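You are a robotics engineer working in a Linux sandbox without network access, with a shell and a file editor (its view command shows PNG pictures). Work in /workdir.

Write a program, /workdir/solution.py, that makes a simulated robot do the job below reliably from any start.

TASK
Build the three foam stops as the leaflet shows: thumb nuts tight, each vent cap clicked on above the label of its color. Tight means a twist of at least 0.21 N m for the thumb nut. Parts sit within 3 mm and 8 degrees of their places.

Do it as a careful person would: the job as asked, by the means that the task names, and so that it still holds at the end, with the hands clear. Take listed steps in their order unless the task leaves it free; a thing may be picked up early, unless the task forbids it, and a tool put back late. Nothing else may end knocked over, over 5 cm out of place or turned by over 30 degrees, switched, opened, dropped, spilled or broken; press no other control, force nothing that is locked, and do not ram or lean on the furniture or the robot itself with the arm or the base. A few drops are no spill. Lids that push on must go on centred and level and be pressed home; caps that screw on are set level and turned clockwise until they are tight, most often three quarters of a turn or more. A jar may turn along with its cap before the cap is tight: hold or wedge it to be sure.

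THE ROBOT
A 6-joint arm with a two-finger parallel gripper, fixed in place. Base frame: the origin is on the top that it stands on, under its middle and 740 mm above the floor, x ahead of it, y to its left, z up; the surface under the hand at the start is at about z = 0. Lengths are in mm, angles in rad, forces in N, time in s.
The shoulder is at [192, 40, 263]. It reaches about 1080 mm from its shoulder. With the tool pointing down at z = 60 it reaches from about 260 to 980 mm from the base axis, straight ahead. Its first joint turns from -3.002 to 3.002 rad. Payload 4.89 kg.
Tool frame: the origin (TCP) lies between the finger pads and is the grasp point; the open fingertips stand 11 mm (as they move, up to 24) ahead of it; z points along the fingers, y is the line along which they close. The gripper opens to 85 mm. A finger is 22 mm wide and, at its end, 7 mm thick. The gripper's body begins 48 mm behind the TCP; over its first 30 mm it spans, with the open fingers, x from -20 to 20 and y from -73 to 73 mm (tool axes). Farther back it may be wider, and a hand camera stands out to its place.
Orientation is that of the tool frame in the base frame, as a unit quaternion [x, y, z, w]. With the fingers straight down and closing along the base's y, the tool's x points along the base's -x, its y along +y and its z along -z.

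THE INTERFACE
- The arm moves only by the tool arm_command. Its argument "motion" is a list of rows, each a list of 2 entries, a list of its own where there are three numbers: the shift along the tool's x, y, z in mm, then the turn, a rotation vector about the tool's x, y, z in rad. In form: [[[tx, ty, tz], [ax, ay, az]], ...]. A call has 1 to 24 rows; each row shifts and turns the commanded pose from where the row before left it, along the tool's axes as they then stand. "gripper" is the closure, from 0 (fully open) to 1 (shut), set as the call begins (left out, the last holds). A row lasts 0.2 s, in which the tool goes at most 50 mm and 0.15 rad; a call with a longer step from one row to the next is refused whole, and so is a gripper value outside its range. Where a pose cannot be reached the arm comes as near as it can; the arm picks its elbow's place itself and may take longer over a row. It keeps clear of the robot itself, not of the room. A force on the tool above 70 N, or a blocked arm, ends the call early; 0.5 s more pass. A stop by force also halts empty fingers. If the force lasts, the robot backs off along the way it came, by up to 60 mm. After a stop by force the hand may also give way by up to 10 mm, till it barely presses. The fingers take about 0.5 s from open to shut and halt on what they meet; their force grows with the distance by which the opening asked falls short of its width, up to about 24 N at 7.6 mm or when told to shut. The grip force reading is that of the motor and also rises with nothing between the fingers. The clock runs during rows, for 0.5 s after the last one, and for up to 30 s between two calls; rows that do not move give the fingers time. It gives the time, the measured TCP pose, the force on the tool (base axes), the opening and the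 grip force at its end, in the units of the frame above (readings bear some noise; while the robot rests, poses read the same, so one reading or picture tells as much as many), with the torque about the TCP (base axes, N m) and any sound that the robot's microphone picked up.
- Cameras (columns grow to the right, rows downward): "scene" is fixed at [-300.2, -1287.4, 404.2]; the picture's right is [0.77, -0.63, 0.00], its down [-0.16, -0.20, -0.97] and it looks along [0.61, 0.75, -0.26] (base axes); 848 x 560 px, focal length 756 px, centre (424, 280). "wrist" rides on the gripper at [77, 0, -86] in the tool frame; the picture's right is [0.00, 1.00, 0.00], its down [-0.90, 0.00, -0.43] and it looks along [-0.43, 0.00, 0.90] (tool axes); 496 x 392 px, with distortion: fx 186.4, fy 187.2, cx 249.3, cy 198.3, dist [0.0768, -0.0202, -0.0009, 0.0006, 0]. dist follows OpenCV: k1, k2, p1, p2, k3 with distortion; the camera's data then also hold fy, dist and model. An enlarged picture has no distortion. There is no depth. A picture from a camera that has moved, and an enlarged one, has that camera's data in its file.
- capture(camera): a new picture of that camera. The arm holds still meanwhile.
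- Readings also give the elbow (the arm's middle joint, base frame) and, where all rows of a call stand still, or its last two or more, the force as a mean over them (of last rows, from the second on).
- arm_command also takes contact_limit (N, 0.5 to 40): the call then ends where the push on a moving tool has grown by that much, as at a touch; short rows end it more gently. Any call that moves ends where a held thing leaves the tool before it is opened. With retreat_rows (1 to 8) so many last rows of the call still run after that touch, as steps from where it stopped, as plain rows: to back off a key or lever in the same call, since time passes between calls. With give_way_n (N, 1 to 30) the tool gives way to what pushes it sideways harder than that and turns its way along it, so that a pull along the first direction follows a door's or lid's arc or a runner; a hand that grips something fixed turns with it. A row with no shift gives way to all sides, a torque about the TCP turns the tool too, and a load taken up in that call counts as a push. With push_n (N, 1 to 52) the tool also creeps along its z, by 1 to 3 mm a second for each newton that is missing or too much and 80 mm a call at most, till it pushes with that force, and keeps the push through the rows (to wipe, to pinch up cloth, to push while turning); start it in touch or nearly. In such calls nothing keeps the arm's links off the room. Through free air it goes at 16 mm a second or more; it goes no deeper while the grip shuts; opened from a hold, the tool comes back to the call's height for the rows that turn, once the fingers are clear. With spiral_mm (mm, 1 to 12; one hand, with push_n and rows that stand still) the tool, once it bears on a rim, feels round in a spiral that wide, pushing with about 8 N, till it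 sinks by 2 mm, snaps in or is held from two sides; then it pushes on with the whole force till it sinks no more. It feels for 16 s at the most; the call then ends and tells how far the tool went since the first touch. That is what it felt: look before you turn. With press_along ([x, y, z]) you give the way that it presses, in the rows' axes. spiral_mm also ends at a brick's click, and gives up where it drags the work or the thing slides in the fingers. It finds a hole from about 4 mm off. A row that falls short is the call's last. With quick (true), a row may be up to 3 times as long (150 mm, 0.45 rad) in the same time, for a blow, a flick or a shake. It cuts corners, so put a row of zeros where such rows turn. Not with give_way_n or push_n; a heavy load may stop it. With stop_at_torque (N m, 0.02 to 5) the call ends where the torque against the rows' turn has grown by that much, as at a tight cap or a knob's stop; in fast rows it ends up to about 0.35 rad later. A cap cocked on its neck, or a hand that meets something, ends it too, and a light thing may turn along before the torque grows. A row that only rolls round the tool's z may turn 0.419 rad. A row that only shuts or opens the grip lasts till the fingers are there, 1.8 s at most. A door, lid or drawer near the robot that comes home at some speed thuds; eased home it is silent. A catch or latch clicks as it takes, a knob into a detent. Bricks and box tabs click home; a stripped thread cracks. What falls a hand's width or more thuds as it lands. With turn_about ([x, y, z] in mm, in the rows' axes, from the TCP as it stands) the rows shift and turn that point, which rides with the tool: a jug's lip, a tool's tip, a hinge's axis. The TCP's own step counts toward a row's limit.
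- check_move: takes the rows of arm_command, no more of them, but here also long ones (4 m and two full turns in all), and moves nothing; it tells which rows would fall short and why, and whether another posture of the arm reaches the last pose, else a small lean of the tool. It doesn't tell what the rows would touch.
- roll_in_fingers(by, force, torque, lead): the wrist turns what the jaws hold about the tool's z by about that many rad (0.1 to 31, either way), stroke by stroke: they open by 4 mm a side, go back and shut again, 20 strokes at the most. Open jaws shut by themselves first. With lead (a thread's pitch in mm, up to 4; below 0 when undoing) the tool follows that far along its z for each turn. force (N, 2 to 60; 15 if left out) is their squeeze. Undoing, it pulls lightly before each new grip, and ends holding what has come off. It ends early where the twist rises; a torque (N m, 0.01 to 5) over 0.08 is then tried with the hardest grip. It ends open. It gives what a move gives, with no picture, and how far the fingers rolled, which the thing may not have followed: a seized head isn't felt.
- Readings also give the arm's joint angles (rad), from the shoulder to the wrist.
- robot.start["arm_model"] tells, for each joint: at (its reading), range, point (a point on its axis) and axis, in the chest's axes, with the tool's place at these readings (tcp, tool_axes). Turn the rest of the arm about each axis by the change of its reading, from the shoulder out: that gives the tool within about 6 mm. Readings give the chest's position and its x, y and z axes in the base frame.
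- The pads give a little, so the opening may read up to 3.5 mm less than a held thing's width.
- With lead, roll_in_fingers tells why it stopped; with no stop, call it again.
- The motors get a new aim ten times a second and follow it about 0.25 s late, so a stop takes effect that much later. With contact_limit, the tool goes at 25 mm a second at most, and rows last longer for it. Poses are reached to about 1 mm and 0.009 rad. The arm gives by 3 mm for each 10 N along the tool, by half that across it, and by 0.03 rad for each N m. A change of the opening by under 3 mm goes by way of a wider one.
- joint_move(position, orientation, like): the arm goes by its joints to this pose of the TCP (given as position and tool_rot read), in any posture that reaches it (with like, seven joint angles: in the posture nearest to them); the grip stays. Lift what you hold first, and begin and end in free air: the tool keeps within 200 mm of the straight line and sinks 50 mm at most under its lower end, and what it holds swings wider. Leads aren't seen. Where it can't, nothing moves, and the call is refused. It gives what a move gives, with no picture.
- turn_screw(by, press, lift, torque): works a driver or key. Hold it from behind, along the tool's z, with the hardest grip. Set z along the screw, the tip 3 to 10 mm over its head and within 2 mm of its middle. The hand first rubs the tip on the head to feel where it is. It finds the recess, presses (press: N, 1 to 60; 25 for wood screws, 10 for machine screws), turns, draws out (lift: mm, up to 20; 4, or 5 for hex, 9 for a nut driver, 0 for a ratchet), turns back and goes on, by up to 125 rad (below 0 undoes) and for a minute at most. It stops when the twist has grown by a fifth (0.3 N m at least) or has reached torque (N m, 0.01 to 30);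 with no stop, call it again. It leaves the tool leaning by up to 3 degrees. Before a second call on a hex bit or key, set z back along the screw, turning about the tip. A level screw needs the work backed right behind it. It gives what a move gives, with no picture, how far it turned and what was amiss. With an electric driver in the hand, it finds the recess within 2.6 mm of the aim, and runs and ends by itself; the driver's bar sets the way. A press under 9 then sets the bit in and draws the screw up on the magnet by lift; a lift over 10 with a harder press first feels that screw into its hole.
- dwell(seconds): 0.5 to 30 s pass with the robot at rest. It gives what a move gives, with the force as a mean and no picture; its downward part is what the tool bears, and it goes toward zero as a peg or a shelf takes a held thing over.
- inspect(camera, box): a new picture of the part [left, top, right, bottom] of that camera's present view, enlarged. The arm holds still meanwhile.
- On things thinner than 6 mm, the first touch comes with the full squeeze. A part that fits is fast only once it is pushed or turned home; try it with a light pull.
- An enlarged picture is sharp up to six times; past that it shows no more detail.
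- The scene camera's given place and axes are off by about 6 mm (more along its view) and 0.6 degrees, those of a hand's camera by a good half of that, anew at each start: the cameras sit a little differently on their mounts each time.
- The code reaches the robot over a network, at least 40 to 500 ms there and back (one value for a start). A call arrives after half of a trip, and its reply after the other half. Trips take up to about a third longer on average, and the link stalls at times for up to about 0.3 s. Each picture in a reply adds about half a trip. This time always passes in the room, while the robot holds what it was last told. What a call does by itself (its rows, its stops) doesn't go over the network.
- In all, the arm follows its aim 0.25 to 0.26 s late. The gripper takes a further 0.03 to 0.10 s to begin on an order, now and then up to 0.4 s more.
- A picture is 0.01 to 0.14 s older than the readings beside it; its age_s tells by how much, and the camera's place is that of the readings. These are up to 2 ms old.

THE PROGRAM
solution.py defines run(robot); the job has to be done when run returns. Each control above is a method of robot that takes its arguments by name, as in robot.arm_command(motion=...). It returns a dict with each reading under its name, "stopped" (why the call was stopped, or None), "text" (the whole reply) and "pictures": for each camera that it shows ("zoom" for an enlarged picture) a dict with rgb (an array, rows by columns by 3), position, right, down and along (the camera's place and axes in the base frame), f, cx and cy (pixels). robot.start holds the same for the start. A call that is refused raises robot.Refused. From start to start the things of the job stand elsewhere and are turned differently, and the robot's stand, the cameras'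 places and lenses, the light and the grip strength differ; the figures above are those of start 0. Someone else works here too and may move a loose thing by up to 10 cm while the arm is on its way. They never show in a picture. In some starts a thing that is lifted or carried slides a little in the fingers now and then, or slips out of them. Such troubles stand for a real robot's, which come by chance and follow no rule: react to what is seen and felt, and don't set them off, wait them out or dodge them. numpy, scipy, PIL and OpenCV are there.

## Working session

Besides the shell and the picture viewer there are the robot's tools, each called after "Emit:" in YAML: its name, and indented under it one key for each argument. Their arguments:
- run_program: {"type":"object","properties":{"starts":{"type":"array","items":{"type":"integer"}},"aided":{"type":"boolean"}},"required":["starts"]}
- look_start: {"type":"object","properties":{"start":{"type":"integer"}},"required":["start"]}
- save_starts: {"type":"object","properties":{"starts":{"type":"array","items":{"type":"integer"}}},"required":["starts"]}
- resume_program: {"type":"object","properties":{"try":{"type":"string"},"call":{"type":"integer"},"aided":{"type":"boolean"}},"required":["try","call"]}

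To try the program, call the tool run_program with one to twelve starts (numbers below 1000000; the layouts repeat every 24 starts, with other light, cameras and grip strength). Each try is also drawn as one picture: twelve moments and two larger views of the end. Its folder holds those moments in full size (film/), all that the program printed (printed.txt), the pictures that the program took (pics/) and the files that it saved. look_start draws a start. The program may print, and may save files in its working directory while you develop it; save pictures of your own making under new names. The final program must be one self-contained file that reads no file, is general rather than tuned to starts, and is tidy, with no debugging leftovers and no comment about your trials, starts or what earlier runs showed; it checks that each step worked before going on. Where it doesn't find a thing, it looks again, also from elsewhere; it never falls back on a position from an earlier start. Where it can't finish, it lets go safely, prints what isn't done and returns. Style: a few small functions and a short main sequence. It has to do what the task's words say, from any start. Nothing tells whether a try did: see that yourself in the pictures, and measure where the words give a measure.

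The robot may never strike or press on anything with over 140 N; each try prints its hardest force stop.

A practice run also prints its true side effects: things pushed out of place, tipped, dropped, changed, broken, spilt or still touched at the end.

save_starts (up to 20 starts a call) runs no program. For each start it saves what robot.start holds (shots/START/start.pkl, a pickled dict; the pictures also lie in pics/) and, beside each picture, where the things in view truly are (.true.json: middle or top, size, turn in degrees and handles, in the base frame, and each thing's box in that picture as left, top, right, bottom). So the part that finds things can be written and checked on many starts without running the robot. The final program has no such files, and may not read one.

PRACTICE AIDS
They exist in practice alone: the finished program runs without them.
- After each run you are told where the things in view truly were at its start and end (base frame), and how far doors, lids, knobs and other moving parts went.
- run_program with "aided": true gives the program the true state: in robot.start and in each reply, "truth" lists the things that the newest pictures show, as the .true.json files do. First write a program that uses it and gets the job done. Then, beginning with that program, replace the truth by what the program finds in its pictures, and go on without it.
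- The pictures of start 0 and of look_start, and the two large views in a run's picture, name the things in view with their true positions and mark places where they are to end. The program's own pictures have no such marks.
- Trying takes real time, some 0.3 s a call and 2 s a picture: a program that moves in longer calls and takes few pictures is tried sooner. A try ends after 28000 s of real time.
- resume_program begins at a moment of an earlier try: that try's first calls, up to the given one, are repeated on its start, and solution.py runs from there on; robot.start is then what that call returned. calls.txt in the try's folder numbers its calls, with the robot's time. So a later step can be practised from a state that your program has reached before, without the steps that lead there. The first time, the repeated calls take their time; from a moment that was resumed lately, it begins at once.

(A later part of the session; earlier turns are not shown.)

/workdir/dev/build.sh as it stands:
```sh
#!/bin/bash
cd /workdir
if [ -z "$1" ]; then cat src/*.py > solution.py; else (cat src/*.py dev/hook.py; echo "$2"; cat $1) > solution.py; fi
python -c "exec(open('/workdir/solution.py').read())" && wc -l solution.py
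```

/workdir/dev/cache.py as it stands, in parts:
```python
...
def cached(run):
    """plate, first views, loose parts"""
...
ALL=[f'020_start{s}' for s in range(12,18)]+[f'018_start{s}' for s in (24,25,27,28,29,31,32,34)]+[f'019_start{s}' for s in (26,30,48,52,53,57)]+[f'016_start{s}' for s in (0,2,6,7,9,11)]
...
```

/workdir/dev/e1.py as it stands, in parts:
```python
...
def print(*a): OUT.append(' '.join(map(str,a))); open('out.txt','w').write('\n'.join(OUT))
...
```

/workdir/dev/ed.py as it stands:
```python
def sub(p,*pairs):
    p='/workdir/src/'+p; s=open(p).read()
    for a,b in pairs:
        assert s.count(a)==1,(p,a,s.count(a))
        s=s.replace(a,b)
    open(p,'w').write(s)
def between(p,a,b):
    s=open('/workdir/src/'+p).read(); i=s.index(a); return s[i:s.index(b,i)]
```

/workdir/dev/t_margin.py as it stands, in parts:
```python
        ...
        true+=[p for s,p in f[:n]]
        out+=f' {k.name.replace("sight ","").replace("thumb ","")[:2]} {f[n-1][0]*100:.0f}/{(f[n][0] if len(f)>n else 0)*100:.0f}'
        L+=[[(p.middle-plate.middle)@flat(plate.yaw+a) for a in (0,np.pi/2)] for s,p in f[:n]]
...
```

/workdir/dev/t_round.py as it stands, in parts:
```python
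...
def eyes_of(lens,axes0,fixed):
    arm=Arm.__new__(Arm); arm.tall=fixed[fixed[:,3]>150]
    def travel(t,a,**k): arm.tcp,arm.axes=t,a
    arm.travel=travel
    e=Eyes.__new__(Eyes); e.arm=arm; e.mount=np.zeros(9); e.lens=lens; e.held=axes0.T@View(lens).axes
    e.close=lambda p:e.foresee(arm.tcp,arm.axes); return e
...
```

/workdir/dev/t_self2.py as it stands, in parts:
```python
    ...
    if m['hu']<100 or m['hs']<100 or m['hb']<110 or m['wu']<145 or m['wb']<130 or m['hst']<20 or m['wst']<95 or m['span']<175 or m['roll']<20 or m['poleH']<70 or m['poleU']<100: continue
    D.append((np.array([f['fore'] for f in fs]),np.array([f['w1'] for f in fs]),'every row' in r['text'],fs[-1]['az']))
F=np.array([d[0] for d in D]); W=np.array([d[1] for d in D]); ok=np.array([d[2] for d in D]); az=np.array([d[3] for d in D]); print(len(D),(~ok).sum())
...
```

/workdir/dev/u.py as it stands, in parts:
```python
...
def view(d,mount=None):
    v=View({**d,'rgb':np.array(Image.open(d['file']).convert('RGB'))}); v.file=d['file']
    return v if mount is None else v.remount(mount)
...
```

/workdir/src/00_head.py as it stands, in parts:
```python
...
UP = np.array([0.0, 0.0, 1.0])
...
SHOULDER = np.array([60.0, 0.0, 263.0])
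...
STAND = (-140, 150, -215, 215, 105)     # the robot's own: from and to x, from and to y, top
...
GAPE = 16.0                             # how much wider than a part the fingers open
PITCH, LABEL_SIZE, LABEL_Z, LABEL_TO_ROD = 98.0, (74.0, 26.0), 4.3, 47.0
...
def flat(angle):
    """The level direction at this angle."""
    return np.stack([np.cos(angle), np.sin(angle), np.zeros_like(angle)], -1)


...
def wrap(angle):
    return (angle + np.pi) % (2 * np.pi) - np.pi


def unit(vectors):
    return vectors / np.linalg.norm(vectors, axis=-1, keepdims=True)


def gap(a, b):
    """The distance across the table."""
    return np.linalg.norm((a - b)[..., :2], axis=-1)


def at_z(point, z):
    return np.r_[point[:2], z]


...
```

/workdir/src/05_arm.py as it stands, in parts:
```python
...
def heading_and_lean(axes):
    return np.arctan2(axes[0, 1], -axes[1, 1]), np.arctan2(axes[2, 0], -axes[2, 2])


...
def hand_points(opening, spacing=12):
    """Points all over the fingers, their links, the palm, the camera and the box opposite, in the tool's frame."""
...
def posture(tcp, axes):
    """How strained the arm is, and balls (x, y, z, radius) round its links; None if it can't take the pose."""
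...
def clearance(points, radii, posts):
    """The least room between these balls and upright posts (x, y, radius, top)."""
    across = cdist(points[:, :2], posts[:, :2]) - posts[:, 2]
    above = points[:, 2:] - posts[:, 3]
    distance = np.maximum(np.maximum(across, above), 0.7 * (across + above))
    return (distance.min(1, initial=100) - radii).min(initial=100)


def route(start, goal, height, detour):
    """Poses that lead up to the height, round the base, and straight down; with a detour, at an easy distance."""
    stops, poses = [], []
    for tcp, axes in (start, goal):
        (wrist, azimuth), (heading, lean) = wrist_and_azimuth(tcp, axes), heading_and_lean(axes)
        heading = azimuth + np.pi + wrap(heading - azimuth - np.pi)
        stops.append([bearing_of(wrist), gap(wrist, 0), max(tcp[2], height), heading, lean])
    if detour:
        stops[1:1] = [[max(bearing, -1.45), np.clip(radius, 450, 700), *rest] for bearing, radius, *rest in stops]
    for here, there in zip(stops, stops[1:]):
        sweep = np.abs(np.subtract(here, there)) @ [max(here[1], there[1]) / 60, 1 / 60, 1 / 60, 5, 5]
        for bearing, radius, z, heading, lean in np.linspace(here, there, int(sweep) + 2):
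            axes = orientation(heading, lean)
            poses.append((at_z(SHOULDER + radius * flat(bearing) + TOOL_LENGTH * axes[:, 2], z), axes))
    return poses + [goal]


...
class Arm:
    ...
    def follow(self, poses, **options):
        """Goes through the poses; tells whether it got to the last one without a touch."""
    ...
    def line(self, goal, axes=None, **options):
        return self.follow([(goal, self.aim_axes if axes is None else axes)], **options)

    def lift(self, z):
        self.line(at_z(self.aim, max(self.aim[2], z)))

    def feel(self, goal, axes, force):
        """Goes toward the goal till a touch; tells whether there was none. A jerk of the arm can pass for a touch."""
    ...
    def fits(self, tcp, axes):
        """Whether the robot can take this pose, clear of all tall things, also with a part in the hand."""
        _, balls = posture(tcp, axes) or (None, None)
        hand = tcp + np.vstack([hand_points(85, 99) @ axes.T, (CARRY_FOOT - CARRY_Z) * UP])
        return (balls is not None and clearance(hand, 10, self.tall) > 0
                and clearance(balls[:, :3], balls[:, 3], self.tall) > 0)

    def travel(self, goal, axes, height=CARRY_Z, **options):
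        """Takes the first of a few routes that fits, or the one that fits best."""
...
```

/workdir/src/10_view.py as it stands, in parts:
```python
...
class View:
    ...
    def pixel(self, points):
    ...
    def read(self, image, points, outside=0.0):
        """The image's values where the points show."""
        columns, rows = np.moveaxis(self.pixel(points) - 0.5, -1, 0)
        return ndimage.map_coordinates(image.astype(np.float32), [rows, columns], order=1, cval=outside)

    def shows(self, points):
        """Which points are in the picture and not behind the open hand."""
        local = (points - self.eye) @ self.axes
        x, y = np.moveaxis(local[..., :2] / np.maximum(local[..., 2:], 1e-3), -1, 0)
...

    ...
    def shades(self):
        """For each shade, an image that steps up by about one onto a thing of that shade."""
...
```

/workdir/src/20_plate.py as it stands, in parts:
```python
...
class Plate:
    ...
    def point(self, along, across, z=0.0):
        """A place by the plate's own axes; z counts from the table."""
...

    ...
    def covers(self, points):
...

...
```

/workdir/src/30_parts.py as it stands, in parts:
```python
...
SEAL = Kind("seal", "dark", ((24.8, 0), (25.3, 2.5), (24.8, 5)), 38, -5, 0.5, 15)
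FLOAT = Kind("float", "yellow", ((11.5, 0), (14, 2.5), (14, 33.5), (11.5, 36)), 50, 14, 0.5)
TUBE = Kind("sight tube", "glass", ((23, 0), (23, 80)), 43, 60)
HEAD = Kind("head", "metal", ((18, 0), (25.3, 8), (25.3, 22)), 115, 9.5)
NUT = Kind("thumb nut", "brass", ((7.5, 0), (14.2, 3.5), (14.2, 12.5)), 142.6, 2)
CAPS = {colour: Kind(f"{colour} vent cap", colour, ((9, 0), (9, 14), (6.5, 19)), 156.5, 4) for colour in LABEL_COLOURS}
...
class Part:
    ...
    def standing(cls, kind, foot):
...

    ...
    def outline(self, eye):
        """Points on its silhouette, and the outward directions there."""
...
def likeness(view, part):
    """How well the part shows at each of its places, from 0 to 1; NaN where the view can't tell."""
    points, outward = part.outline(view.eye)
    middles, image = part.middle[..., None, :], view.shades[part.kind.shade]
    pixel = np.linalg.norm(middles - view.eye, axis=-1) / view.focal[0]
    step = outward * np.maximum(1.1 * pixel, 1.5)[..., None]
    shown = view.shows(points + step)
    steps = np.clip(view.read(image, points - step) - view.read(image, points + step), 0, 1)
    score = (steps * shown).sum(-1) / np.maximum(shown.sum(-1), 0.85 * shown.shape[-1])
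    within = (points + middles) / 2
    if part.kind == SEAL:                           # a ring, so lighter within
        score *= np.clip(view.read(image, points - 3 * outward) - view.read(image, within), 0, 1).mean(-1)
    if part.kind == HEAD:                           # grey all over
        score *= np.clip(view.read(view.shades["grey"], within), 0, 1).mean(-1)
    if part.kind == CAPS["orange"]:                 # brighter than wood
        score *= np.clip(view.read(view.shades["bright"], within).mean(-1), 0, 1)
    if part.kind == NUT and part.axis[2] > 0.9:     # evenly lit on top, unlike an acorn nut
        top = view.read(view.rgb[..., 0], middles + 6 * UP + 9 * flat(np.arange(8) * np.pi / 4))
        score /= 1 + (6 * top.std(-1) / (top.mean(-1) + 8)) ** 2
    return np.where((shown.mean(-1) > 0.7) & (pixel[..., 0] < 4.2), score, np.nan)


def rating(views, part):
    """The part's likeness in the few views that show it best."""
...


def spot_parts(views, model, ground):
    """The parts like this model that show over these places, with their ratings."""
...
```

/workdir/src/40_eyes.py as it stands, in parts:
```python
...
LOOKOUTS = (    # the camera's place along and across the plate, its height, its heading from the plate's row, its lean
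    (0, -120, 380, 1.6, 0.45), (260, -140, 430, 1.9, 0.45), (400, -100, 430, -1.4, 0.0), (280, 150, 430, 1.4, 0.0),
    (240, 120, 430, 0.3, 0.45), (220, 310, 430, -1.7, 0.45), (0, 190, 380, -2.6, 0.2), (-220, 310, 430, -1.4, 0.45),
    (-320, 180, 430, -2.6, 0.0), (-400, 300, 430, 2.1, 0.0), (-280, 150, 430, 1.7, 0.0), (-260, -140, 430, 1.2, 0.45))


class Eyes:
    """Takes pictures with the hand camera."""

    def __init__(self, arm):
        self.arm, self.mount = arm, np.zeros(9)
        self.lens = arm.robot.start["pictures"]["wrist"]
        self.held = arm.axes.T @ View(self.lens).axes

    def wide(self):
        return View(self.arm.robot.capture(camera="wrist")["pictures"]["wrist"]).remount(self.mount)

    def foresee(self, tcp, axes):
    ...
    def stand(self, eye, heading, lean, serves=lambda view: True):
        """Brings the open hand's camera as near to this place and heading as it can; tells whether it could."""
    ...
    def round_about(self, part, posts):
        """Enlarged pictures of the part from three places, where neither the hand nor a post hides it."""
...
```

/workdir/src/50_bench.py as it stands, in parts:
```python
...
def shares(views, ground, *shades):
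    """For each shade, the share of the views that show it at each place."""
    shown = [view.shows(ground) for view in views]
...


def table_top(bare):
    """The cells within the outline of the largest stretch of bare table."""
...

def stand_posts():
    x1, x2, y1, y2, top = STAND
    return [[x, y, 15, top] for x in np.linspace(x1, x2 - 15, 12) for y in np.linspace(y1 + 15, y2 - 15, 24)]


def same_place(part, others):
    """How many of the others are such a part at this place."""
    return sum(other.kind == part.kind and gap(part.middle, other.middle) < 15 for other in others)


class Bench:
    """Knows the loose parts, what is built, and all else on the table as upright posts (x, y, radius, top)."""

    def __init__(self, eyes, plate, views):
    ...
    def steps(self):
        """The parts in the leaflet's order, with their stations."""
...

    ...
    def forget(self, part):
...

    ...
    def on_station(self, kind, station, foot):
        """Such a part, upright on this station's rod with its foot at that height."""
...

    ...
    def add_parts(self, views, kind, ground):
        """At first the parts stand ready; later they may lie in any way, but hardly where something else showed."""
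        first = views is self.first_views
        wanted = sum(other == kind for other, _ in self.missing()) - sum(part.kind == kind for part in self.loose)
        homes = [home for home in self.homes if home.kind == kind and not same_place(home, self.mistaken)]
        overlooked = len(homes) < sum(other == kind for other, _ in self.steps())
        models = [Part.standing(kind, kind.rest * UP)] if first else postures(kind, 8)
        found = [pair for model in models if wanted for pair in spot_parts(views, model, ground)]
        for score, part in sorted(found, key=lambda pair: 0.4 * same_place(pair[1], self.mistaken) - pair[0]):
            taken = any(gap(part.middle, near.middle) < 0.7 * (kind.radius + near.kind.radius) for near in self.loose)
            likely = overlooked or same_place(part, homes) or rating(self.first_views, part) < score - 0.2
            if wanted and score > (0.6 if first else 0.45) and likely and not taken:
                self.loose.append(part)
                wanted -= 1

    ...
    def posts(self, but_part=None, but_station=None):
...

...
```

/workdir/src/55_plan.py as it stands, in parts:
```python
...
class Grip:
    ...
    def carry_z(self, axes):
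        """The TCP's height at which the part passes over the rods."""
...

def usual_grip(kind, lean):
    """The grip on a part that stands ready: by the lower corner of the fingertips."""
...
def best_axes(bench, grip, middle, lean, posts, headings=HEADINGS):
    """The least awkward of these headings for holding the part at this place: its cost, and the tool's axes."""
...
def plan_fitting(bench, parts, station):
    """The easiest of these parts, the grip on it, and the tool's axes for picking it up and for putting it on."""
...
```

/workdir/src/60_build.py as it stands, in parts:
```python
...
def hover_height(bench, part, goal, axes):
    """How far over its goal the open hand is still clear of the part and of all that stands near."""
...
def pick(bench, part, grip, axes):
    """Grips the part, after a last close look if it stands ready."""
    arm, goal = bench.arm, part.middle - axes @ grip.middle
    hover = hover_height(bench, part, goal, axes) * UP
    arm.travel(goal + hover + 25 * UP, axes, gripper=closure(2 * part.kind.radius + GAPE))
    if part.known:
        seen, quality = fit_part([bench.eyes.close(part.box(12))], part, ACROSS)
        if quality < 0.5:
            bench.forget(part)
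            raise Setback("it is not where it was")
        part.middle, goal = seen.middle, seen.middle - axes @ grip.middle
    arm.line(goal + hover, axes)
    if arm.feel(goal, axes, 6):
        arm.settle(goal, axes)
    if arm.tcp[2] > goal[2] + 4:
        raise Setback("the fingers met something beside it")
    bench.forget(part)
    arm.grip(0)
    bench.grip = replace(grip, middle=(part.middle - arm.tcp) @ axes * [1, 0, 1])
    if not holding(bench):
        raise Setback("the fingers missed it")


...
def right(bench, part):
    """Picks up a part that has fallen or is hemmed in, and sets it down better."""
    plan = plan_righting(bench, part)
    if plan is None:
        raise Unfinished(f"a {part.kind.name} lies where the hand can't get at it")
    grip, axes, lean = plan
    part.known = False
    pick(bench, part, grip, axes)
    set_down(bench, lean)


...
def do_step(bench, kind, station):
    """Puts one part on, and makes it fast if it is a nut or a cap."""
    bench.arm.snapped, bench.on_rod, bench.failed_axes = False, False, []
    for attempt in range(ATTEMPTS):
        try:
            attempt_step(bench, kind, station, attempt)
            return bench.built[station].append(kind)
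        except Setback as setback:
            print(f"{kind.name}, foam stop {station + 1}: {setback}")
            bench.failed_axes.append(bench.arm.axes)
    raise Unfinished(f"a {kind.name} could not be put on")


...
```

```bash
cd /workdir; dev/build.sh; cat > /tmp/m.py <<'E'
import sys; sys.path.insert(0,'dev')
from load import *
import re,collections
M=pickle.load(open('runs/025_start20/moves.pkl','rb'))
c=collections.Counter(re.sub(r'[-\d.]+','#',m[2])[:230] for m in M)
for k,v in c.most_common(5): print(v,k)
def short(t):
    if 'every row' in t: return '  ok  '
    r=re.findall(r'row (\d): (.*?); short by ([\d.]+) mm',t); return '%s%s%3.0f '%(r[0][0],'j' if 'joint' in r[0][1] else 'b',float(r[0][2]))
for tag in 'vz':
    print(tag,(0.3,0.4,0.5,0.6,0.7,0.8,0.9,1.05))
    for h in np.arange(97.5,256,7.5): print('%5.1f'%h,*[short(m[2]) for m in M if m[0][0]==tag and m[0][1]==h])
E
python /tmp/m.py
```

```text
1329 solution.py
330 would fall short: row # (row #: the arm would meet the robot's body; short by # mm and # rad; no clear posture reaches the last pose from here)
146 would fall short: row # (row #: the arm would meet the robot's body; short by # mm and # rad; no clear posture reaches the last pose from here; it does with the tool turned by [#, #, #] rad about the base axes)
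127 every row is in reach
105 would fall short: row # (row #: the arm would meet the robot's body; short by # mm and # rad; another posture of the arm reaches the last pose)
56 would fall short: row #, # (row #: the arm would meet the robot's body; short by # mm and # rad; no clear posture reaches the last pose from here)
v (0.3, 0.4, 0.5, 0.6, 0.7, 0.8, 0.9, 1.05)
 97.5 3b 98  3b 98  3b 98  3b 98  3b 98  3b 99  3b 99  3b 99 
105.0 3b101  3b 98  3b100  3b 98  3b101  3b 99  3b 98  3b 99 
112.5 3b101  3b100  3b100  3b101  3b101  3b 99  3b100  3b 99 
120.0 3b101  3b101  3b100  3b101  3b101  3b101  3b100  3b 99 
127.5 3b 99  3b 99  3b 99  3b101  3b101  3b101  3b100  3b101 
135.0 3b 97  3b 98  3b 97  3b 98  3b 99  3b100  3b100  3b 99 
142.5 3b 98  3b 97  3b 96  3b 96  3b 96  3b 96  3b 97  3b 97 
150.0 3b 95  3b 96  3b 95  3b 95  3b 95  3b 93  3b 92  3b 92 
157.5 3b 95  3b 95  3b 94  3b 92  3b 92  3b 91  3b 89  3b 87 
165.0 3b 94  3b 93  3b 92  3b 91  3b 91  3b 90  3b 86  3b 83 
172.5 3b 94  3b 92  3b 91  3b 89  3b 88  3b 86  3b 83    ok  
180.0 3b 93  3b 91  3b 90  3b 88  3b 86  3b 84  3b 80    ok  
187.5 3b 95  3b 92  3b 92  3b 90  3b 88  3b 87  3b 85  3b 78 
195.0 3b107  3b 94  3b 92  3b 92  3b 90  3b 89  3b 88  3b 84 
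202.5 3b120  3b114  3b 99  3b 93  3b 93  3b 92  3b 91  3b 87 
210.0 3b136  3b134  3b129  3b120  3b 99  3b 93  3b 94  3b 91 
217.5 3b149  3b151  3b154  3b152  3b151  3b142  3b116  3b 96 
225.0 3b160  3b167  3b175  3b179  3b183  3b185  3b185  3b171 
232.5 3b169  3b180  3b191  2b 15  2b 25  2b 27  2b 27  2b 20 
240.0 3b176  3b191  2b 49  2b 60  2b 64  2b 64  2b 61  2b 53 
247.5 3b182  2b 61  2b 94  2b101  2b101  2b 98  2b 93  2b 84 
255.0 1b  5  2b148  2b141  2b135  2b135  2b130  2b123  2b112 
z (0.3, 0.4, 0.5, 0.6, 0.7, 0.8, 0.9, 1.05)
 97.5 3b 97  3b 81  3b 67  3b 15    ok     ok     ok     ok  
105.0 3b 96  3b 76  3b 62    ok     ok     ok     ok     ok  
112.5 3b 89  3b 70  3b 17    ok     ok     ok     ok     ok  
120.0 3b 79  3b 25    ok     ok     ok     ok     ok     ok  
127.5 3b 66  3b 13    ok     ok     ok     ok     ok     ok  
135.0 3b 21    ok     ok     ok     ok     ok     ok     ok  
142.5   ok     ok     ok     ok     ok     ok     ok     ok  
150.0   ok     ok     ok     ok     ok     ok     ok     ok  
157.5   ok     ok     ok     ok     ok     ok     ok     ok  
165.0   ok     ok     ok     ok     ok     ok     ok     ok  
172.5 3b 17    ok     ok     ok     ok     ok     ok     ok  
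180.0 3b 38    ok     ok     ok     ok     ok     ok     ok  
187.5 3b 63  3b 19    ok     ok     ok     ok     ok     ok  
195.0 3b 84  3b 47  3b 14    ok     ok     ok     ok     ok  
202.5 3b102  3b 80  3b 49  3b 15    ok     ok     ok     ok  
210.0 3b121  3b109  3b 86  3b 55  3b 25    ok     ok     ok  
217.5 3b139  3b133  3b120  3b 97  3b 69  3b 37  3b  8    ok  
225.0 2b  8  2b  4  3b147  3b135  3b114  3b 83  3b 54  3b 23 
232.5 2b 32  2b 30  2b 22  2b 15  2b  3  3b131  3b102  3b 55 
240.0 2b 54  2b 54  2b 49  2b 42  2b 35  2b 22  3b148  3b102 
247.5 2b 74  2b 75  2b 71  2b 66  2b 62  2b 54  2b 47  3b149 
255.0 1b  5  2b105  2b 91  2b 88  2b 86  2b 84  2b 80  2b 66 
```

```bash
cd /workdir; cat > /tmp/m.py <<'E'
import sys; sys.path.insert(0,'dev')
from load import *
import re,collections
M=pickle.load(open('runs/025_start20/moves.pkl','rb'))
def slab(P,box=(150,-215,130,65,100)):
    x2,y1,y2,z1,z2=box
    return np.linalg.norm(P-np.clip(P,[-140,y1,z1],[x2,y2,z2]),axis=1)
S={34:[],85:[]}; OK={34:[],85:[]}
for tag,poses,t,op in M:
    op=34 if op<50 else 85; g,a=poses[-1]; p=poses[-2][0]
    if 'every row' in t:
        OK[op].append(min(slab(q+hand_points(op)@a.T).min() for q in np.linspace(p,g,15))); continue
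    r=re.findall(r'row (\d): (.*?); short by ([\d.]+) mm',t)[0]
    if r[0]!='3': continue
    q=g+unit(p-g)*float(r[2]); H=hand_points(op); d=slab(q+H@a.T); d85=slab(q+hand_points(85,99)@a.T)
    S[op].append([d.min(),d85.min(),posture(q,a) is None,*H[d.argmin()],*(q+a@H[d.argmin()])])
for op in S:
    s=np.array(S[op]); s=s[s[:,2]==0]
    print(op,len(s),'stop dist',np.percentile(s[:,0],[1,10,25,50,75,90,95,99]),'coarse85',np.percentile(s[:,1],[1,10,25,50,75,90,95,99]),'ok min',np.percentile(OK[op],[0,5,25,50]))
    print(s[np.argsort(-s[:,0])][:40:3])
E
python /tmp/m.py
```

```text
34 199 stop dist [0.  0.8 2.2 3.5 5.  5.9 6.2 6.6] coarse85 [ 0.   0.   8.1 14.5 21.5 24.9 26.4 27.2] ok min [ 0.   2.5  9.9 15.9]
[[  14.4   15.     0.   -11.    24.    22.8  163.1   29.7  106. ]
 [   6.5   24.3    0.     0.   -24.    22.8  154.6 -219.1  102.3]
 [   6.3   20.6    0.    11.   -17.    22.8  148.  -211.9  106.3]
 [   6.2   25.6    0.   -11.   -24.    22.8  154.9 -218.9   99.8]
 [   6.1   26.     0.     0.   -24.    22.8  148.  -214.9  106.1]
 [   6.    17.9    0.   -11.   -24.    22.8  143.7 -210.1  106. ]
 [   5.9   15.4    0.     0.    24.    22.8  155.9 -174.    98.3]
 [   5.9   19.9    0.   -11.   -24.    22.8  145.9 -211.8  105.9]
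 [   5.8   21.8    0.   -11.   -24.    22.8  147.3 -213.3  105.8]
 [   5.8   19.2    0.   -11.   -24.    22.8  145.3 -210.9  105.8]
 [   5.7   16.4    0.     0.    24.    22.8  155.7 -174.    99.9]
 [   5.5   20.5    0.   -11.   -24.    22.8  146.5 -212.4  105.5]
 [   5.5   17.2    0.    11.    17.    22.8  150.2 -180.   105.5]
 [   5.3   16.8    0.    11.    17.    22.8  150.1 -180.   105.3]]
85 66 stop dist [0.  0.  0.5 1.8 2.7 4.4 4.7 8.9] coarse85 [ 0.   0.   1.1  2.   3.1  4.9  6.6 11.6] ok min [0.8 1.1 5.3 9.8]
[[  16.    16.     0.   -11.    49.5   10.7  164.1  -34.   107.6]
 [   4.8    4.8    0.    11.    49.5   10.7  148.9 -213.3  104.8]
 [   4.4    4.4    0.    11.   -49.5   10.7  152.3 -198.6  103.7]
 [   3.4    3.4    0.   -11.   -49.5   10.7  151.4 -203.9  103.1]
 [   3.     3.     0.    11.   -49.5   10.7  153.  -126.2   83.4]
 [   2.7    2.7    0.    11.    42.5  -11.3  152.7 -200.4   70.9]
 [   2.7    2.7    0.   -11.   -49.5   10.7  152.7 -180.4   97.4]
 [   2.5    2.5    0.    11.   -49.5   10.7  152.5 -193.5   92.7]
 [   2.3    2.3    0.    11.   -49.5  -11.3  152.3  -71.6   68.1]
 [   2.     2.     0.    11.   -49.5   10.7  152.  -139.6   70.5]
 [   1.9    3.6    0.    11.    42.5   -0.3  146.  -161.5   63.1]
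 [   1.7    1.7    0.    11.    49.5   10.7  151.7  -95.2   79.3]
 [   1.6    1.6    0.    11.   -49.5   10.7  151.6  -87.8   84.6]
 [   1.4    1.4    0.    11.    49.5   10.7  149.2 -216.4   73.8]]
```

```bash
cd /workdir; cat > /tmp/e.py <<'E'
import sys; sys.path.insert(0,'dev')
from ed import *
sub('50_bench.py',(between('50_bench.py','def stand_posts','def same_place'),''),
 ("likely = overlooked or same_place(part, homes) or rating(self.first_views, part) < score - 0.2\n            if wanted and score > (0.6 if first else 0.45) and likely and not taken:",
  "expected = same_place(part, homes) or (overlooked and part.axis[2] == 1)\n            likely = expected or rating(self.first_views, part) < score - 0.2\n            if wanted and score > (0.6 if first else 0.45) and likely and not taken:"))
sub('05_arm.py',('''def route(start, goal''','''@cache
def stand_posts():
    x1, x2, y1, y2, top = STAND
    return np.array([[x, y, 15, top] for x in np.linspace(x1, x2 - 15, 12) for y in np.linspace(y1 + 15, y2 - 15, 24)])


def way_out(tcp, axes):
    """From where the hand can go straight up: here, or back along the fingers if they are by the robot's stand."""
    hemmed_in = clearance(tcp + hand_points(40) @ axes.T, 0, stand_posts()) < 15
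    return tcp - 60 * axes[:, 2] * hemmed_in


def route(start, goal'''),
('''    stops, poses = [], []
    for tcp, axes in (start, goal):''','''    stops, poses = [], [(way_out(*start), start[1])]
    for tcp, axes in (poses[0], goal):'''),
('''        self.line(at_z(self.aim, max(self.aim[2], z)))''','''        free = way_out(self.aim, self.aim_axes)
        self.follow([(free, self.aim_axes), (at_z(free, max(free[2], z)), self.aim_axes)])'''))
sub('60_build.py',('''    hover = hover_height(bench, part, goal, axes) * UP
    arm.travel(goal + hover + 25 * UP, axes,''','''    hover = hover_height(bench, part, way_out(goal, axes), axes) * UP
    arm.travel(way_out(goal, axes) + hover + 25 * UP, axes,'''),
('''    arm.line(goal + hover, axes)
    if arm.feel(goal, axes, 6):''','''    arm.line(way_out(goal, axes) + hover, axes)
    if arm.feel(way_out(goal, axes), axes, 6):'''),
('f"a {part.kind.name} lies','f"the {part.kind.name} lies'),('f"a {kind.name} could not','f"the {kind.name} could not'))
sub('40_eyes.py',(between('40_eyes.py','    (0, -120, 380','\n\n\nclass Eyes'),
'''    (0, -120, 380, 1.6, 0.45), (260, -140, 430, 1.9, 0.45), (400, -100, 430, -1.4, 0.0), (280, 150, 430, 1.4, 0.0),
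    (240, 220, 430, 2.3, 0.0), (240, 120, 430, 0.3, 0.45), (300, 220, 430, 0.0, 0.2), (220, 310, 430, -1.7, 0.45),
    (0, 190, 380, -2.6, 0.2), (-160, 80, 430, 3.0, 0.6), (-220, 310, 430, -1.4, 0.45), (-320, 180, 430, -2.6, 0.0),
    (-360, 100, 430, -2.9, 0.2), (-400, 300, 430, 2.1, 0.0), (-280, 150, 430, 1.7, 0.0), (-260, -140, 430, 1.2, 0.45))'''))
sub('30_parts.py',('''    return np.where((shown.mean(-1) > 0.7) & (pixel[..., 0] < 4.2), score, np.nan)''',
'''    behind_leaflet = view.read(view.shades["paper"], within).mean(-1) > 0.5
    return np.where((shown.mean(-1) > 0.7) & (pixel[..., 0] < 4.2) & ~behind_leaflet, score, np.nan)'''))
E
cp -r src /tmp/src_v2b; python /tmp/e.py; cat > dev/t_margin2.py <<'E'
import sys; sys.path.insert(0,'dev')
from cache import *
RUNS=ALL+[f'021_start{s}' for s in (18,19,20,21,23,37)]
for run in RUNS[int(sys.argv[1])::2]:
    plate,W,L0=cached(run)
    along,across=np.mgrid[-640:641:4,-320:521:4]; g=plate.point(along[...,None],across[...,None])
    g=g[table_top(next(shares(W,g,'table'))>0)]; g=g+LABEL_Z*plate.covers(g)[:,None]*UP; true=[]; out=run[4:]
    for k in (TUBE,FLOAT,HEAD,SEAL,*CAPS.values(),NUT):
        f=sorted(spot_parts(W,Part.standing(k,k.rest*UP),g),key=lambda x:-x[0]); n=1 if 'cap' in k.name else 3
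        f=[x for x in f if not any(gap(x[1].middle,p.middle)<0.7*(k.radius+p.kind.radius) for p in true)]
        true+=[p for s,p in f[:n]]
        out+=f' {k.name.replace("sight ","").replace("thumb ","")[:2]} {f[n-1][0]*100:.0f}/{(f[n][0] if len(f)>n else 0)*100:.0f}'
    print(out,[p.kind.name for p in true if not same_place(p,L0)],flush=True)
E
(python dev/t_margin2.py 0 > /tmp/o0 2>&1 & python dev/t_margin2.py 1 > /tmp/o1 2>&1; wait); cat /tmp/o0 /tmp/o1
```

```text
Still running in the background as job /tmp/bash_jobs.1000/91ebad1e74cc (pid 9113).
```

```bash
cat /tmp/o0 /tmp/o1
```

```text
start12 tu 100/52 fl 100/68 he 100/44 se 100/0 re 100/70 gr 100/70 or 100/70 nu 98/0 []
start14 tu 100/54 fl 100/56 he 100/55 se 100/0 re 100/67 gr 100/70 or 100/69 nu 96/50 []
start16 tu 100/54 fl 99/61 he 100/44 se 98/0 re 100/67 gr 100/73 or 100/68 nu 97/0 []
start24 tu 100/54 fl 99/56 he 97/56 se 99/0 re 100/62 gr 98/58 or 100/74 nu 82/49 []
start27 tu 100/56 fl 100/58 he 100/58 se 100/0 re 100/67 gr 99/63 or 100/75 nu 91/0 []
start29 tu 100/51 fl 99/70 he 100/43 se 99/0 re 100/73 gr 100/74 or 100/72 nu 98/0 []
start32 tu 100/52 fl 100/51 he 86/59 se 100/31 re 99/67 gr 100/64 or 100/73 nu 84/0 []
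start26 tu 96/50 fl 99/50 he 100/45 se 98/0 re 100/60 gr 100/60 or 100/76 nu 92/0 []
start48 tu 100/53 fl 99/59 he 100/54 se 99/34 re 100/63 gr 97/62 or 100/72 nu 88/47 []
start53 tu 100/49 fl 98/67 he 100/44 se 98/0 re 100/68 gr 100/60 or 100/67 nu 97/0 []
start0 tu 96/44 fl 93/54 he 99/39 se 90/0 re 100/54 gr 100/54 or 100/62 nu 61/0 []
start6 tu 95/45 fl 98/59 he 91/43 se 97/0 re 100/62 gr 100/64 or 100/61 nu 93/0 []
start9 tu 55/45 fl 86/61 he 86/32 se 93/0 re 100/62 gr 99/64 or 98/60 nu 91/0 ['sight tube']
start18 tu 100/52 fl 99/62 he 100/45 se 100/30 re 100/67 gr 100/62 or 100/70 nu 97/0 []
start20 tu 100/51 fl 99/62 he 100/41 se 100/0 re 100/67 gr 100/71 or 100/68 nu 97/0 []
start23 tu 100/55 fl 100/66 he 100/47 se 100/0 re 100/72 gr 99/75 or 100/73 nu 98/0 []
start13 tu 100/53 fl 97/59 he 100/42 se 100/0 re 100/72 gr 100/72 or 100/71 nu 97/0 []
start15 tu 99/51 fl 100/64 he 95/52 se 99/0 re 100/64 gr 100/52 or 100/76 nu 95/0 []
start17 tu 100/54 fl 100/58 he 98/46 se 100/0 re 99/64 gr 97/65 or 100/72 nu 96/0 []
start25 tu 96/44 fl 100/59 he 100/57 se 100/34 re 100/66 gr 100/64 or 100/70 nu 92/0 []
start28 tu 100/52 fl 100/61 he 99/51 se 100/0 re 100/75 gr 100/75 or 98/67 nu 96/0 []
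start31 tu 100/51 fl 98/48 he 99/48 se 100/31 re 100/70 gr 96/71 or 100/71 nu 89/0 []
start34 tu 90/60 fl 100/61 he 99/43 se 100/31 re 100/71 gr 100/63 or 100/71 nu 98/0 []
start30 tu 95/49 fl 99/49 he 99/57 se 100/34 re 100/69 gr 100/67 or 100/69 nu 87/0 []
start52 tu 100/41 fl 99/69 he 100/44 se 100/31 re 100/74 gr 100/72 or 100/83 nu 99/0 []
start57 tu 100/48 fl 98/62 he 100/43 se 100/0 re 100/67 gr 100/72 or 98/69 nu 97/48 []
start2 tu 63/48 fl 99/57 he 99/37 se 99/0 re 100/60 gr 100/57 or 97/63 nu 84/0 []
start7 tu 100/48 fl 100/51 he 99/42 se 100/0 re 100/72 gr 100/58 or 100/73 nu 92/0 []
start11 tu 76/43 fl 89/46 he 99/42 se 99/0 re 100/64 gr 99/63 or 100/57 nu 67/0 []
start19 tu 97/51 fl 99/52 he 72/51 se 100/33 re 100/74 gr 100/74 or 96/69 nu 93/0 ['head']
start21 tu 100/47 fl 100/63 he 99/45 se 97/0 re 100/70 gr 100/67 or 100/67 nu 98/0 []
start37 tu 100/51 fl 98/53 he 96/42 se 99/0 re 99/66 gr 100/60 or 100/76 nu 92/0 []
```

```bash
cd /workdir; cat > /tmp/t.py <<'E'
import sys; sys.path.insert(0,'dev')
from cache import *
import load
RUNS=ALL+[f'021_start{s}' for s in (18,19,20,21,23,37)]
for run in RUNS:
    plate,W,L=cached(run); R=[]
    H=[W[:12],W[12:]] if len(W)>20 else [W]
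    for v in W: v.shades
    a=np.array([[rating(h,p) for h in H] for p in L])
    nn=[sum(v.shows(p.middle) and v.read(v.shades['paper'],(p.outline(v.eye)[0]+p.middle)/2).mean()>0.5 for v in W) for p in L]
    for v in W: v.shades['paper']=v.shades['paper']*0
    b=np.array([[rating(h,p) for h in H] for p in L])
    print(run[4:],len(W),'min new %.2f old %.2f'%(a.min(),b.min()),[(p.kind.name[-4:],n,(100*x).round().tolist(),(100*y).round().tolist()) for p,x,y,n in zip(L,a,b,nn) if abs(x-y).max()>0.05 or x.min()<0.6],flush=True)
E
python /tmp/t.py
```

```text
start12 24 min new 0.87 old 0.87 []
start13 24 min new 0.82 old 0.52 [('head', np.int64(4), [91.0, 91.0], [52.0, 65.0])]
start14 24 min new 0.93 old 0.93 []
start15 24 min new 0.76 old 0.76 []
start16 24 min new 0.77 old 0.77 []
start17 24 min new 0.69 old 0.69 []
start24 23 min new 0.59 old 0.59 [('tube', np.int64(0), [98.0, 59.0], [98.0, 59.0])]
start25 23 min new 0.59 old 0.59 [('tube', np.int64(0), [69.0, 59.0], [69.0, 59.0])]
start27 24 min new 0.85 old 0.85 []
start28 24 min new 0.57 old 0.79 [('tube', np.int64(2), [88.0, 57.0], [97.0, 79.0]), ('tube', np.int64(2), [83.0, 98.0], [99.0, 99.0])]
start29 24 min new 0.77 old 0.77 []
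start31 24 min new 0.82 old 0.82 []
start32 24 min new 0.52 old 0.49 [('head', np.int64(2), [59.0, 70.0], [49.0, 70.0]), (' nut', np.int64(0), [84.0, 56.0], [84.0, 56.0]), (' nut', np.int64(0), [82.0, 52.0], [82.0, 52.0])]
start34 24 min new 0.65 old 0.84 [('tube', np.int64(4), [78.0, 65.0], [95.0, 91.0])]
start26 24 min new 0.36 old 0.36 [('tube', np.int64(0), [36.0, 74.0], [36.0, 74.0]), (' nut', np.int64(0), [47.0, 82.0], [47.0, 82.0])]
start30 24 min new 0.76 old 0.76 [('tube', np.int64(2), [100.0, 84.0], [100.0, 93.0])]
start48 24 min new 0.73 old 0.73 []
start52 24 min new 0.86 old 0.86 []
start53 24 min new 0.68 old 0.68 []
start57 24 min new 0.61 old 0.61 []
start0 12 min new 0.63 old 0.63 []
start2 12 min new 0.63 old 0.63 []
start6 13 min new 0.90 old 0.90 []
start7 24 min new 0.79 old 0.79 []
start9 13 min new 0.85 old 0.85 []
start11 12 min new 0.68 old 0.68 [('tube', np.int64(3), [75.0], [95.0]), ('tube', np.int64(3), [75.0], [95.0])]
start18 24 min new 0.86 old 0.86 []
start19 24 min new 0.38 old 0.38 [('tube', np.int64(3), [100.0, 89.0], [100.0, 100.0]), ('tube', np.int64(3), [87.0, 58.0], [93.0, 78.0]), ('tube', np.int64(1), [91.0, 100.0], [98.0, 100.0]), ('head', np.int64(0), [73.0, 38.0], [73.0, 38.0])]
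start20 22 min new 0.71 old 0.71 []
start21 24 min new 0.88 old 0.88 []
start23 24 min new 0.73 old 0.73 []
start37 24 min new 0.76 old 0.45 [('head', np.int64(4), [91.0, 76.0], [50.0, 45.0])]
```

```bash
cd /workdir; cat > /tmp/e.py <<'E'
import sys; sys.path.insert(0,'dev')
from ed import *
sub('30_parts.py',('''    behind_leaflet = view.read(view.shades["paper"], within).mean(-1) > 0.5
''','''    behind_leaflet = (view.read(view.shades["paper"], within).mean(-1) > 0.5) & (part.kind != TUBE)
'''))
E
python /tmp/e.py; cat > dev/t_all2.py <<'E'
import sys; sys.path.insert(0,'dev')
from cache import *
from t_round import eyes_of
st0=pickle.load(open('shots/0/start.pkl','rb'))
for run in sys.argv[1:]:
    plate,W,L=cached(run); e=eyes_of(st0['pictures']['wrist'],Rot.from_quat(st0['tool_rot']).as_matrix(),np.zeros((0,4))); b=Bench(e,plate,W); arm=e.arm; out=[]; n=len(b.loose)
    for kind,st in b.steps():
        parts=[p for p in b.loose if p.kind==kind]
        r=plan_fitting(b,parts,st) if parts else None
        if not r: out.append(f'{kind.name[:3]}:NONE'); b.forget(parts[0]) if parts else 0; b.built[st].append(kind); continue
        p,g,a1,a2=r; l=heading_and_lean(a1)[1]
        c=best_axes(b,g,p.middle,l,b.posts(but_part=p))[0]+best_axes(b,g,b.on_station(kind,st,kind.seat).middle,l,b.posts(but_station=st))[0]
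        s=(p.middle-a1@g.middle,a1); en=(b.on_station(kind,st,172).middle-a2@g.middle,a2)
        unfit=min(sum(not arm.fits(*q) for q in route(s,en,max(g.carry_z(a1),g.carry_z(a2))+rise,d)[1:-1]) for rise,d in product((0,60,110),(False,True)))
        nv=len(e.round_about(p,b.posts(but_part=p))); slant=gap(way_out(*s),s[0])>0 or way_out(*s)[2]>s[0][2]
        if c>8 or unfit or nv<3 or slant: out.append(f'{kind.name[:3]}{p.middle[:2].round()} l{l:.2f} c{c:.0f}'+f' unfit{unfit}'*bool(unfit)+f' views{nv}'*(nv<3)+' slant'*int(slant)+';')
        b.forget(p); b.built[st].append(kind)
    print(run[4:],n,*out,flush=True)
E
(python dev/t_all2.py 021_start19 021_start21 021_start37 > /tmp/o0 2>&1 & python dev/t_all2.py 021_start20 016_start6 021_start23 > /tmp/o1 2>&1; wait); cat /tmp/o0 /tmp/o1
```

```text
start19 18 hea[1059. -126.] l0.60 c47 unfit1 views2;
start21 18
start37 18 hea[866. 582.] l0.70 c56 unfit1 views2;
start20 18 ora[ 164. -196.] l0.90 c14 slant;
start6 18 sig[181. 123.] l0.60 c0 slant;
start23 18
```

```bash
cd /workdir; diff -r /tmp/src_v2b src; dev/build.sh
```

```text
diff -r /tmp/src_v2b/05_arm.py src/05_arm.py
81a82,93
> @cache
> def stand_posts():
>     x1, x2, y1, y2, top = STAND
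>     return np.array([[x, y, 15, top] for x in np.linspace(x1, x2 - 15, 12) for y in np.linspace(y1 + 15, y2 - 15, 24)])
> 
> 
> def way_out(tcp, axes):
>     """From where the hand can go straight up: here, or back along the fingers if they are by the robot's stand."""
>     hemmed_in = clearance(tcp + hand_points(40) @ axes.T, 0, stand_posts()) < 15
>     return tcp - 60 * axes[:, 2] * hemmed_in
> 
> 
84,85c96,97
<     stops, poses = [], []
<     for tcp, axes in (start, goal):
---
>     stops, poses = [], [(way_out(*start), start[1])]
>     for tcp, axes in (poses[0], goal):
152c164,165
<         self.line(at_z(self.aim, max(self.aim[2], z)))
---
>         free = way_out(self.aim, self.aim_axes)
>         self.follow([(free, self.aim_axes), (at_z(free, max(free[2], z)), self.aim_axes)])
diff -r /tmp/src_v2b/30_parts.py src/30_parts.py
133c133,134
<     return np.where((shown.mean(-1) > 0.7) & (pixel[..., 0] < 4.2), score, np.nan)
---
>     behind_leaflet = (view.read(view.shades["paper"], within).mean(-1) > 0.5) & (part.kind != TUBE)
>     return np.where((shown.mean(-1) > 0.7) & (pixel[..., 0] < 4.2) & ~behind_leaflet, score, np.nan)
diff -r /tmp/src_v2b/40_eyes.py src/40_eyes.py
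7,8c7,9
<     (240, 120, 430, 0.3, 0.45), (220, 310, 430, -1.7, 0.45), (0, 190, 380, -2.6, 0.2), (-220, 310, 430, -1.4, 0.45),
<     (-320, 180, 430, -2.6, 0.0), (-400, 300, 430, 2.1, 0.0), (-280, 150, 430, 1.7, 0.0), (-260, -140, 430, 1.2, 0.45))
---
>     (240, 220, 430, 2.3, 0.0), (240, 120, 430, 0.3, 0.45), (300, 220, 430, 0.0, 0.2), (220, 310, 430, -1.7, 0.45),
>     (0, 190, 380, -2.6, 0.2), (-160, 80, 430, 3.0, 0.6), (-220, 310, 430, -1.4, 0.45), (-320, 180, 430, -2.6, 0.0),
>     (-360, 100, 430, -2.9, 0.2), (-400, 300, 430, 2.1, 0.0), (-280, 150, 430, 1.7, 0.0), (-260, -140, 430, 1.2, 0.45))
diff -r /tmp/src_v2b/50_bench.py src/50_bench.py
33,37d32
< def stand_posts():
<     x1, x2, y1, y2, top = STAND
<     return [[x, y, 15, top] for x in np.linspace(x1, x2 - 15, 12) for y in np.linspace(y1 + 15, y2 - 15, 24)]
< 
< 
96c91,92
<             likely = overlooked or same_place(part, homes) or rating(self.first_views, part) < score - 0.2
---
>             expected = same_place(part, homes) or (overlooked and part.axis[2] == 1)
>             likely = expected or rating(self.first_views, part) < score - 0.2
diff -r /tmp/src_v2b/60_build.py src/60_build.py
21,22c21,22
<     hover = hover_height(bench, part, goal, axes) * UP
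<     arm.travel(goal + hover + 25 * UP, axes, gripper=closure(2 * part.kind.radius + GAPE))
---
>     hover = hover_height(bench, part, way_out(goal, axes), axes) * UP
>     arm.travel(way_out(goal, axes) + hover + 25 * UP, axes, gripper=closure(2 * part.kind.radius + GAPE))
29,30c29,30
<     arm.line(goal + hover, axes)
<     if arm.feel(goal, axes, 6):
---
>     arm.line(way_out(goal, axes) + hover, axes)
>     if arm.feel(way_out(goal, axes), axes, 6):
182c182
<         raise Unfinished(f"a {part.kind.name} lies where the hand can't get at it")
---
>         raise Unfinished(f"the {part.kind.name} lies where the hand can't get at it")
281c281
<     raise Unfinished(f"a {kind.name} could not be put on")
---
>     raise Unfinished(f"the {kind.name} could not be put on")
1340 solution.py
```

```bash
cd /workdir; cat > /tmp/far.py <<'E'
import sys; sys.path.insert(0,'dev')
from cache import *
from t_round import eyes_of
st0=pickle.load(open('shots/0/start.pkl','rb'))
out={}
for run in sys.argv[1:]:
    plate,W,L=cached(run); e=eyes_of(st0['pictures']['wrist'],Rot.from_quat(st0['tool_rot']).as_matrix(),np.zeros((0,4))); b=Bench(e,plate,W); arm=e.arm
    pickle.dump(((plate.middle,plate.yaw,plate.colours),b.fixed,[(p.kind.name,p.middle) for p in b.loose]),open(f'dev/cache/bench_{run}.pkl','wb'))
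E
(python /tmp/far.py 021_start19 021_start20 & python /tmp/far.py 021_start37 020_start13; wait)
cat > dev/t_far.py <<'E'
import sys; sys.path.insert(0,'dev')
from cache import *
from t_round import eyes_of
st0=pickle.load(open('shots/0/start.pkl','rb'))
def bench(run):
    pl,fixed,loose=pickle.load(open(f'dev/cache/bench_{run}.pkl','rb'))
    b=Bench.__new__(Bench); b.plate=Plate(*pl); b.fixed=fixed; b.failed_axes=[]; b.loose=[Part(KINDS[k],m,UP,True) for k,m in loose]
    b.eyes=eyes_of(st0['pictures']['wrist'],Rot.from_quat(st0['tool_rot']).as_matrix(),fixed); b.arm=b.eyes.arm; return b
if __name__=='__main__':
  for run in ('021_start19','021_start37','020_start13'):
    b=bench(run); plate=b.plate; p=max((p for p in b.loose if p.kind==HEAD),key=lambda p:gap(p.middle,SHOULDER))
    b.loose=[q for q in b.loose if q.kind==NUT or 'cap' in q.kind.name]+[p]; b.built=[[SEAL,FLOAT,TUBE,HEAD]]*2+[[SEAL,FLOAT,TUBE]]
    pc=lambda x:np.array([(x-plate.middle)@flat(plate.yaw+a) for a in (0,np.pi/2)])
    print(run,p.middle.round(),pc(p.middle).round(),'r',gap(p.middle,SHOULDER).round())
    posts=b.posts(but_part=p); T=posts[posts[:,3]>60]; q=pc(T[:,:3]*[1,1,0]); m=(q[1]>280)&(abs(q[0])<300); print(' leaflet along',q[0][m].min().round(),q[0][m].max().round(),'across',q[1][m].min().round(),q[1][m].max().round())
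    for l in (0.3,0.4,0.5,0.6,0.7,0.8,0.9,1.0):
        g=usual_grip(HEAD,l); c,a=best_axes(b,g,p.middle,l,posts,np.radians(np.arange(0,360,2.5)))
        if a is None or a is False: print(' ',l,'-'); continue
        tcp=p.middle-a@g.middle; s,balls=posture(tcp,a); H=tcp+hand_points(2*HEAD.radius+GAPE)@a.T; tall=posts[posts[:,3]>20]
        by=[clearance(balls[i*12:i*12+12,:3],balls[i*12:i*12+12,3],tall).round() for i in range(5)]
        print(' ',l,'cost %.0f'%c,'coarse %.0f'%best_axes(b,g,p.middle,l,posts)[0],'heading rel',np.degrees(wrap(heading_and_lean(a)[0]-plate.yaw)).round(),'strain %.1f'%s,'hand %.0f'%clearance(H,0,posts),'links',np.array(by),'put %.0f'%best_axes(b,g,b.on_station(HEAD,2,HEAD.seat).middle,l,b.posts(but_station=2))[0])
E
python dev/t_far.py
```

```text
021_start19 [1059. -126.   11.] [288. 451.] r 1006.0
 leaflet along -208.0 208.0 across 324.0 516.0
  0.3 -
  0.4 -
  0.5 cost 65 coarse 65 heading rel 67.0 strain 3.2 hand -1 links [42. 52. 42. 26.  4.] put 0
  0.6 cost 38 coarse 47 heading rel 80.0 strain 3.3 hand -1 links [42. 31. 42. 46. 20.] put 0
  0.7 cost 35 coarse 49 heading rel 87.0 strain 3.6 hand 4 links [42. 10. 42. 50. 31.] put 0
  0.8 cost 78 coarse 81 heading rel 72.0 strain 0.8 hand -1 links [42. -1. 42. 50.  3.] put 0
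  0.9 -
  1.0 -
021_start37 [866. 582.  11.] [265. 425.] r 994.0
 leaflet along -208.0 212.0 across 312.0 516.0
  0.3 -
  0.4 -
  0.5 -
  0.6 cost 68 coarse 78 heading rel 85.0 strain 3.1 hand -1 links [42. 25. 42. 50.  4.] put 0
  0.7 cost 56 coarse 56 heading rel 90.0 strain 3.2 hand -1 links [42.  8. 42. 50. 13.] put 0
  0.8 cost 93 coarse inf heading rel 95.0 strain 3.8 hand -2 links [42. -4. 42. 50. 22.] put 0
  0.9 -
  1.0 -
020_start13 [865. 581.  11.] [267. 423.] r 993.0
 leaflet along -208.0 208.0 across 324.0 516.0
  0.3 -
  0.4 -
  0.5 cost 72 coarse 84 heading rel 78.0 strain 3.0 hand -1 links [42. 44. 42. 50.  1.] put 0
  0.6 cost 56 coarse 64 heading rel 85.0 strain 3.0 hand -1 links [42. 25. 42. 50.  9.] put 0
  0.7 cost 55 coarse 58 heading rel 88.0 strain 2.6 hand -1 links [42.  7. 42. 50. 13.] put 0
  0.8 cost 81 coarse inf heading rel 95.0 strain 3.7 hand 0 links [42. -3. 42. 50. 26.] put 0
  0.9 -
  1.0 -
```

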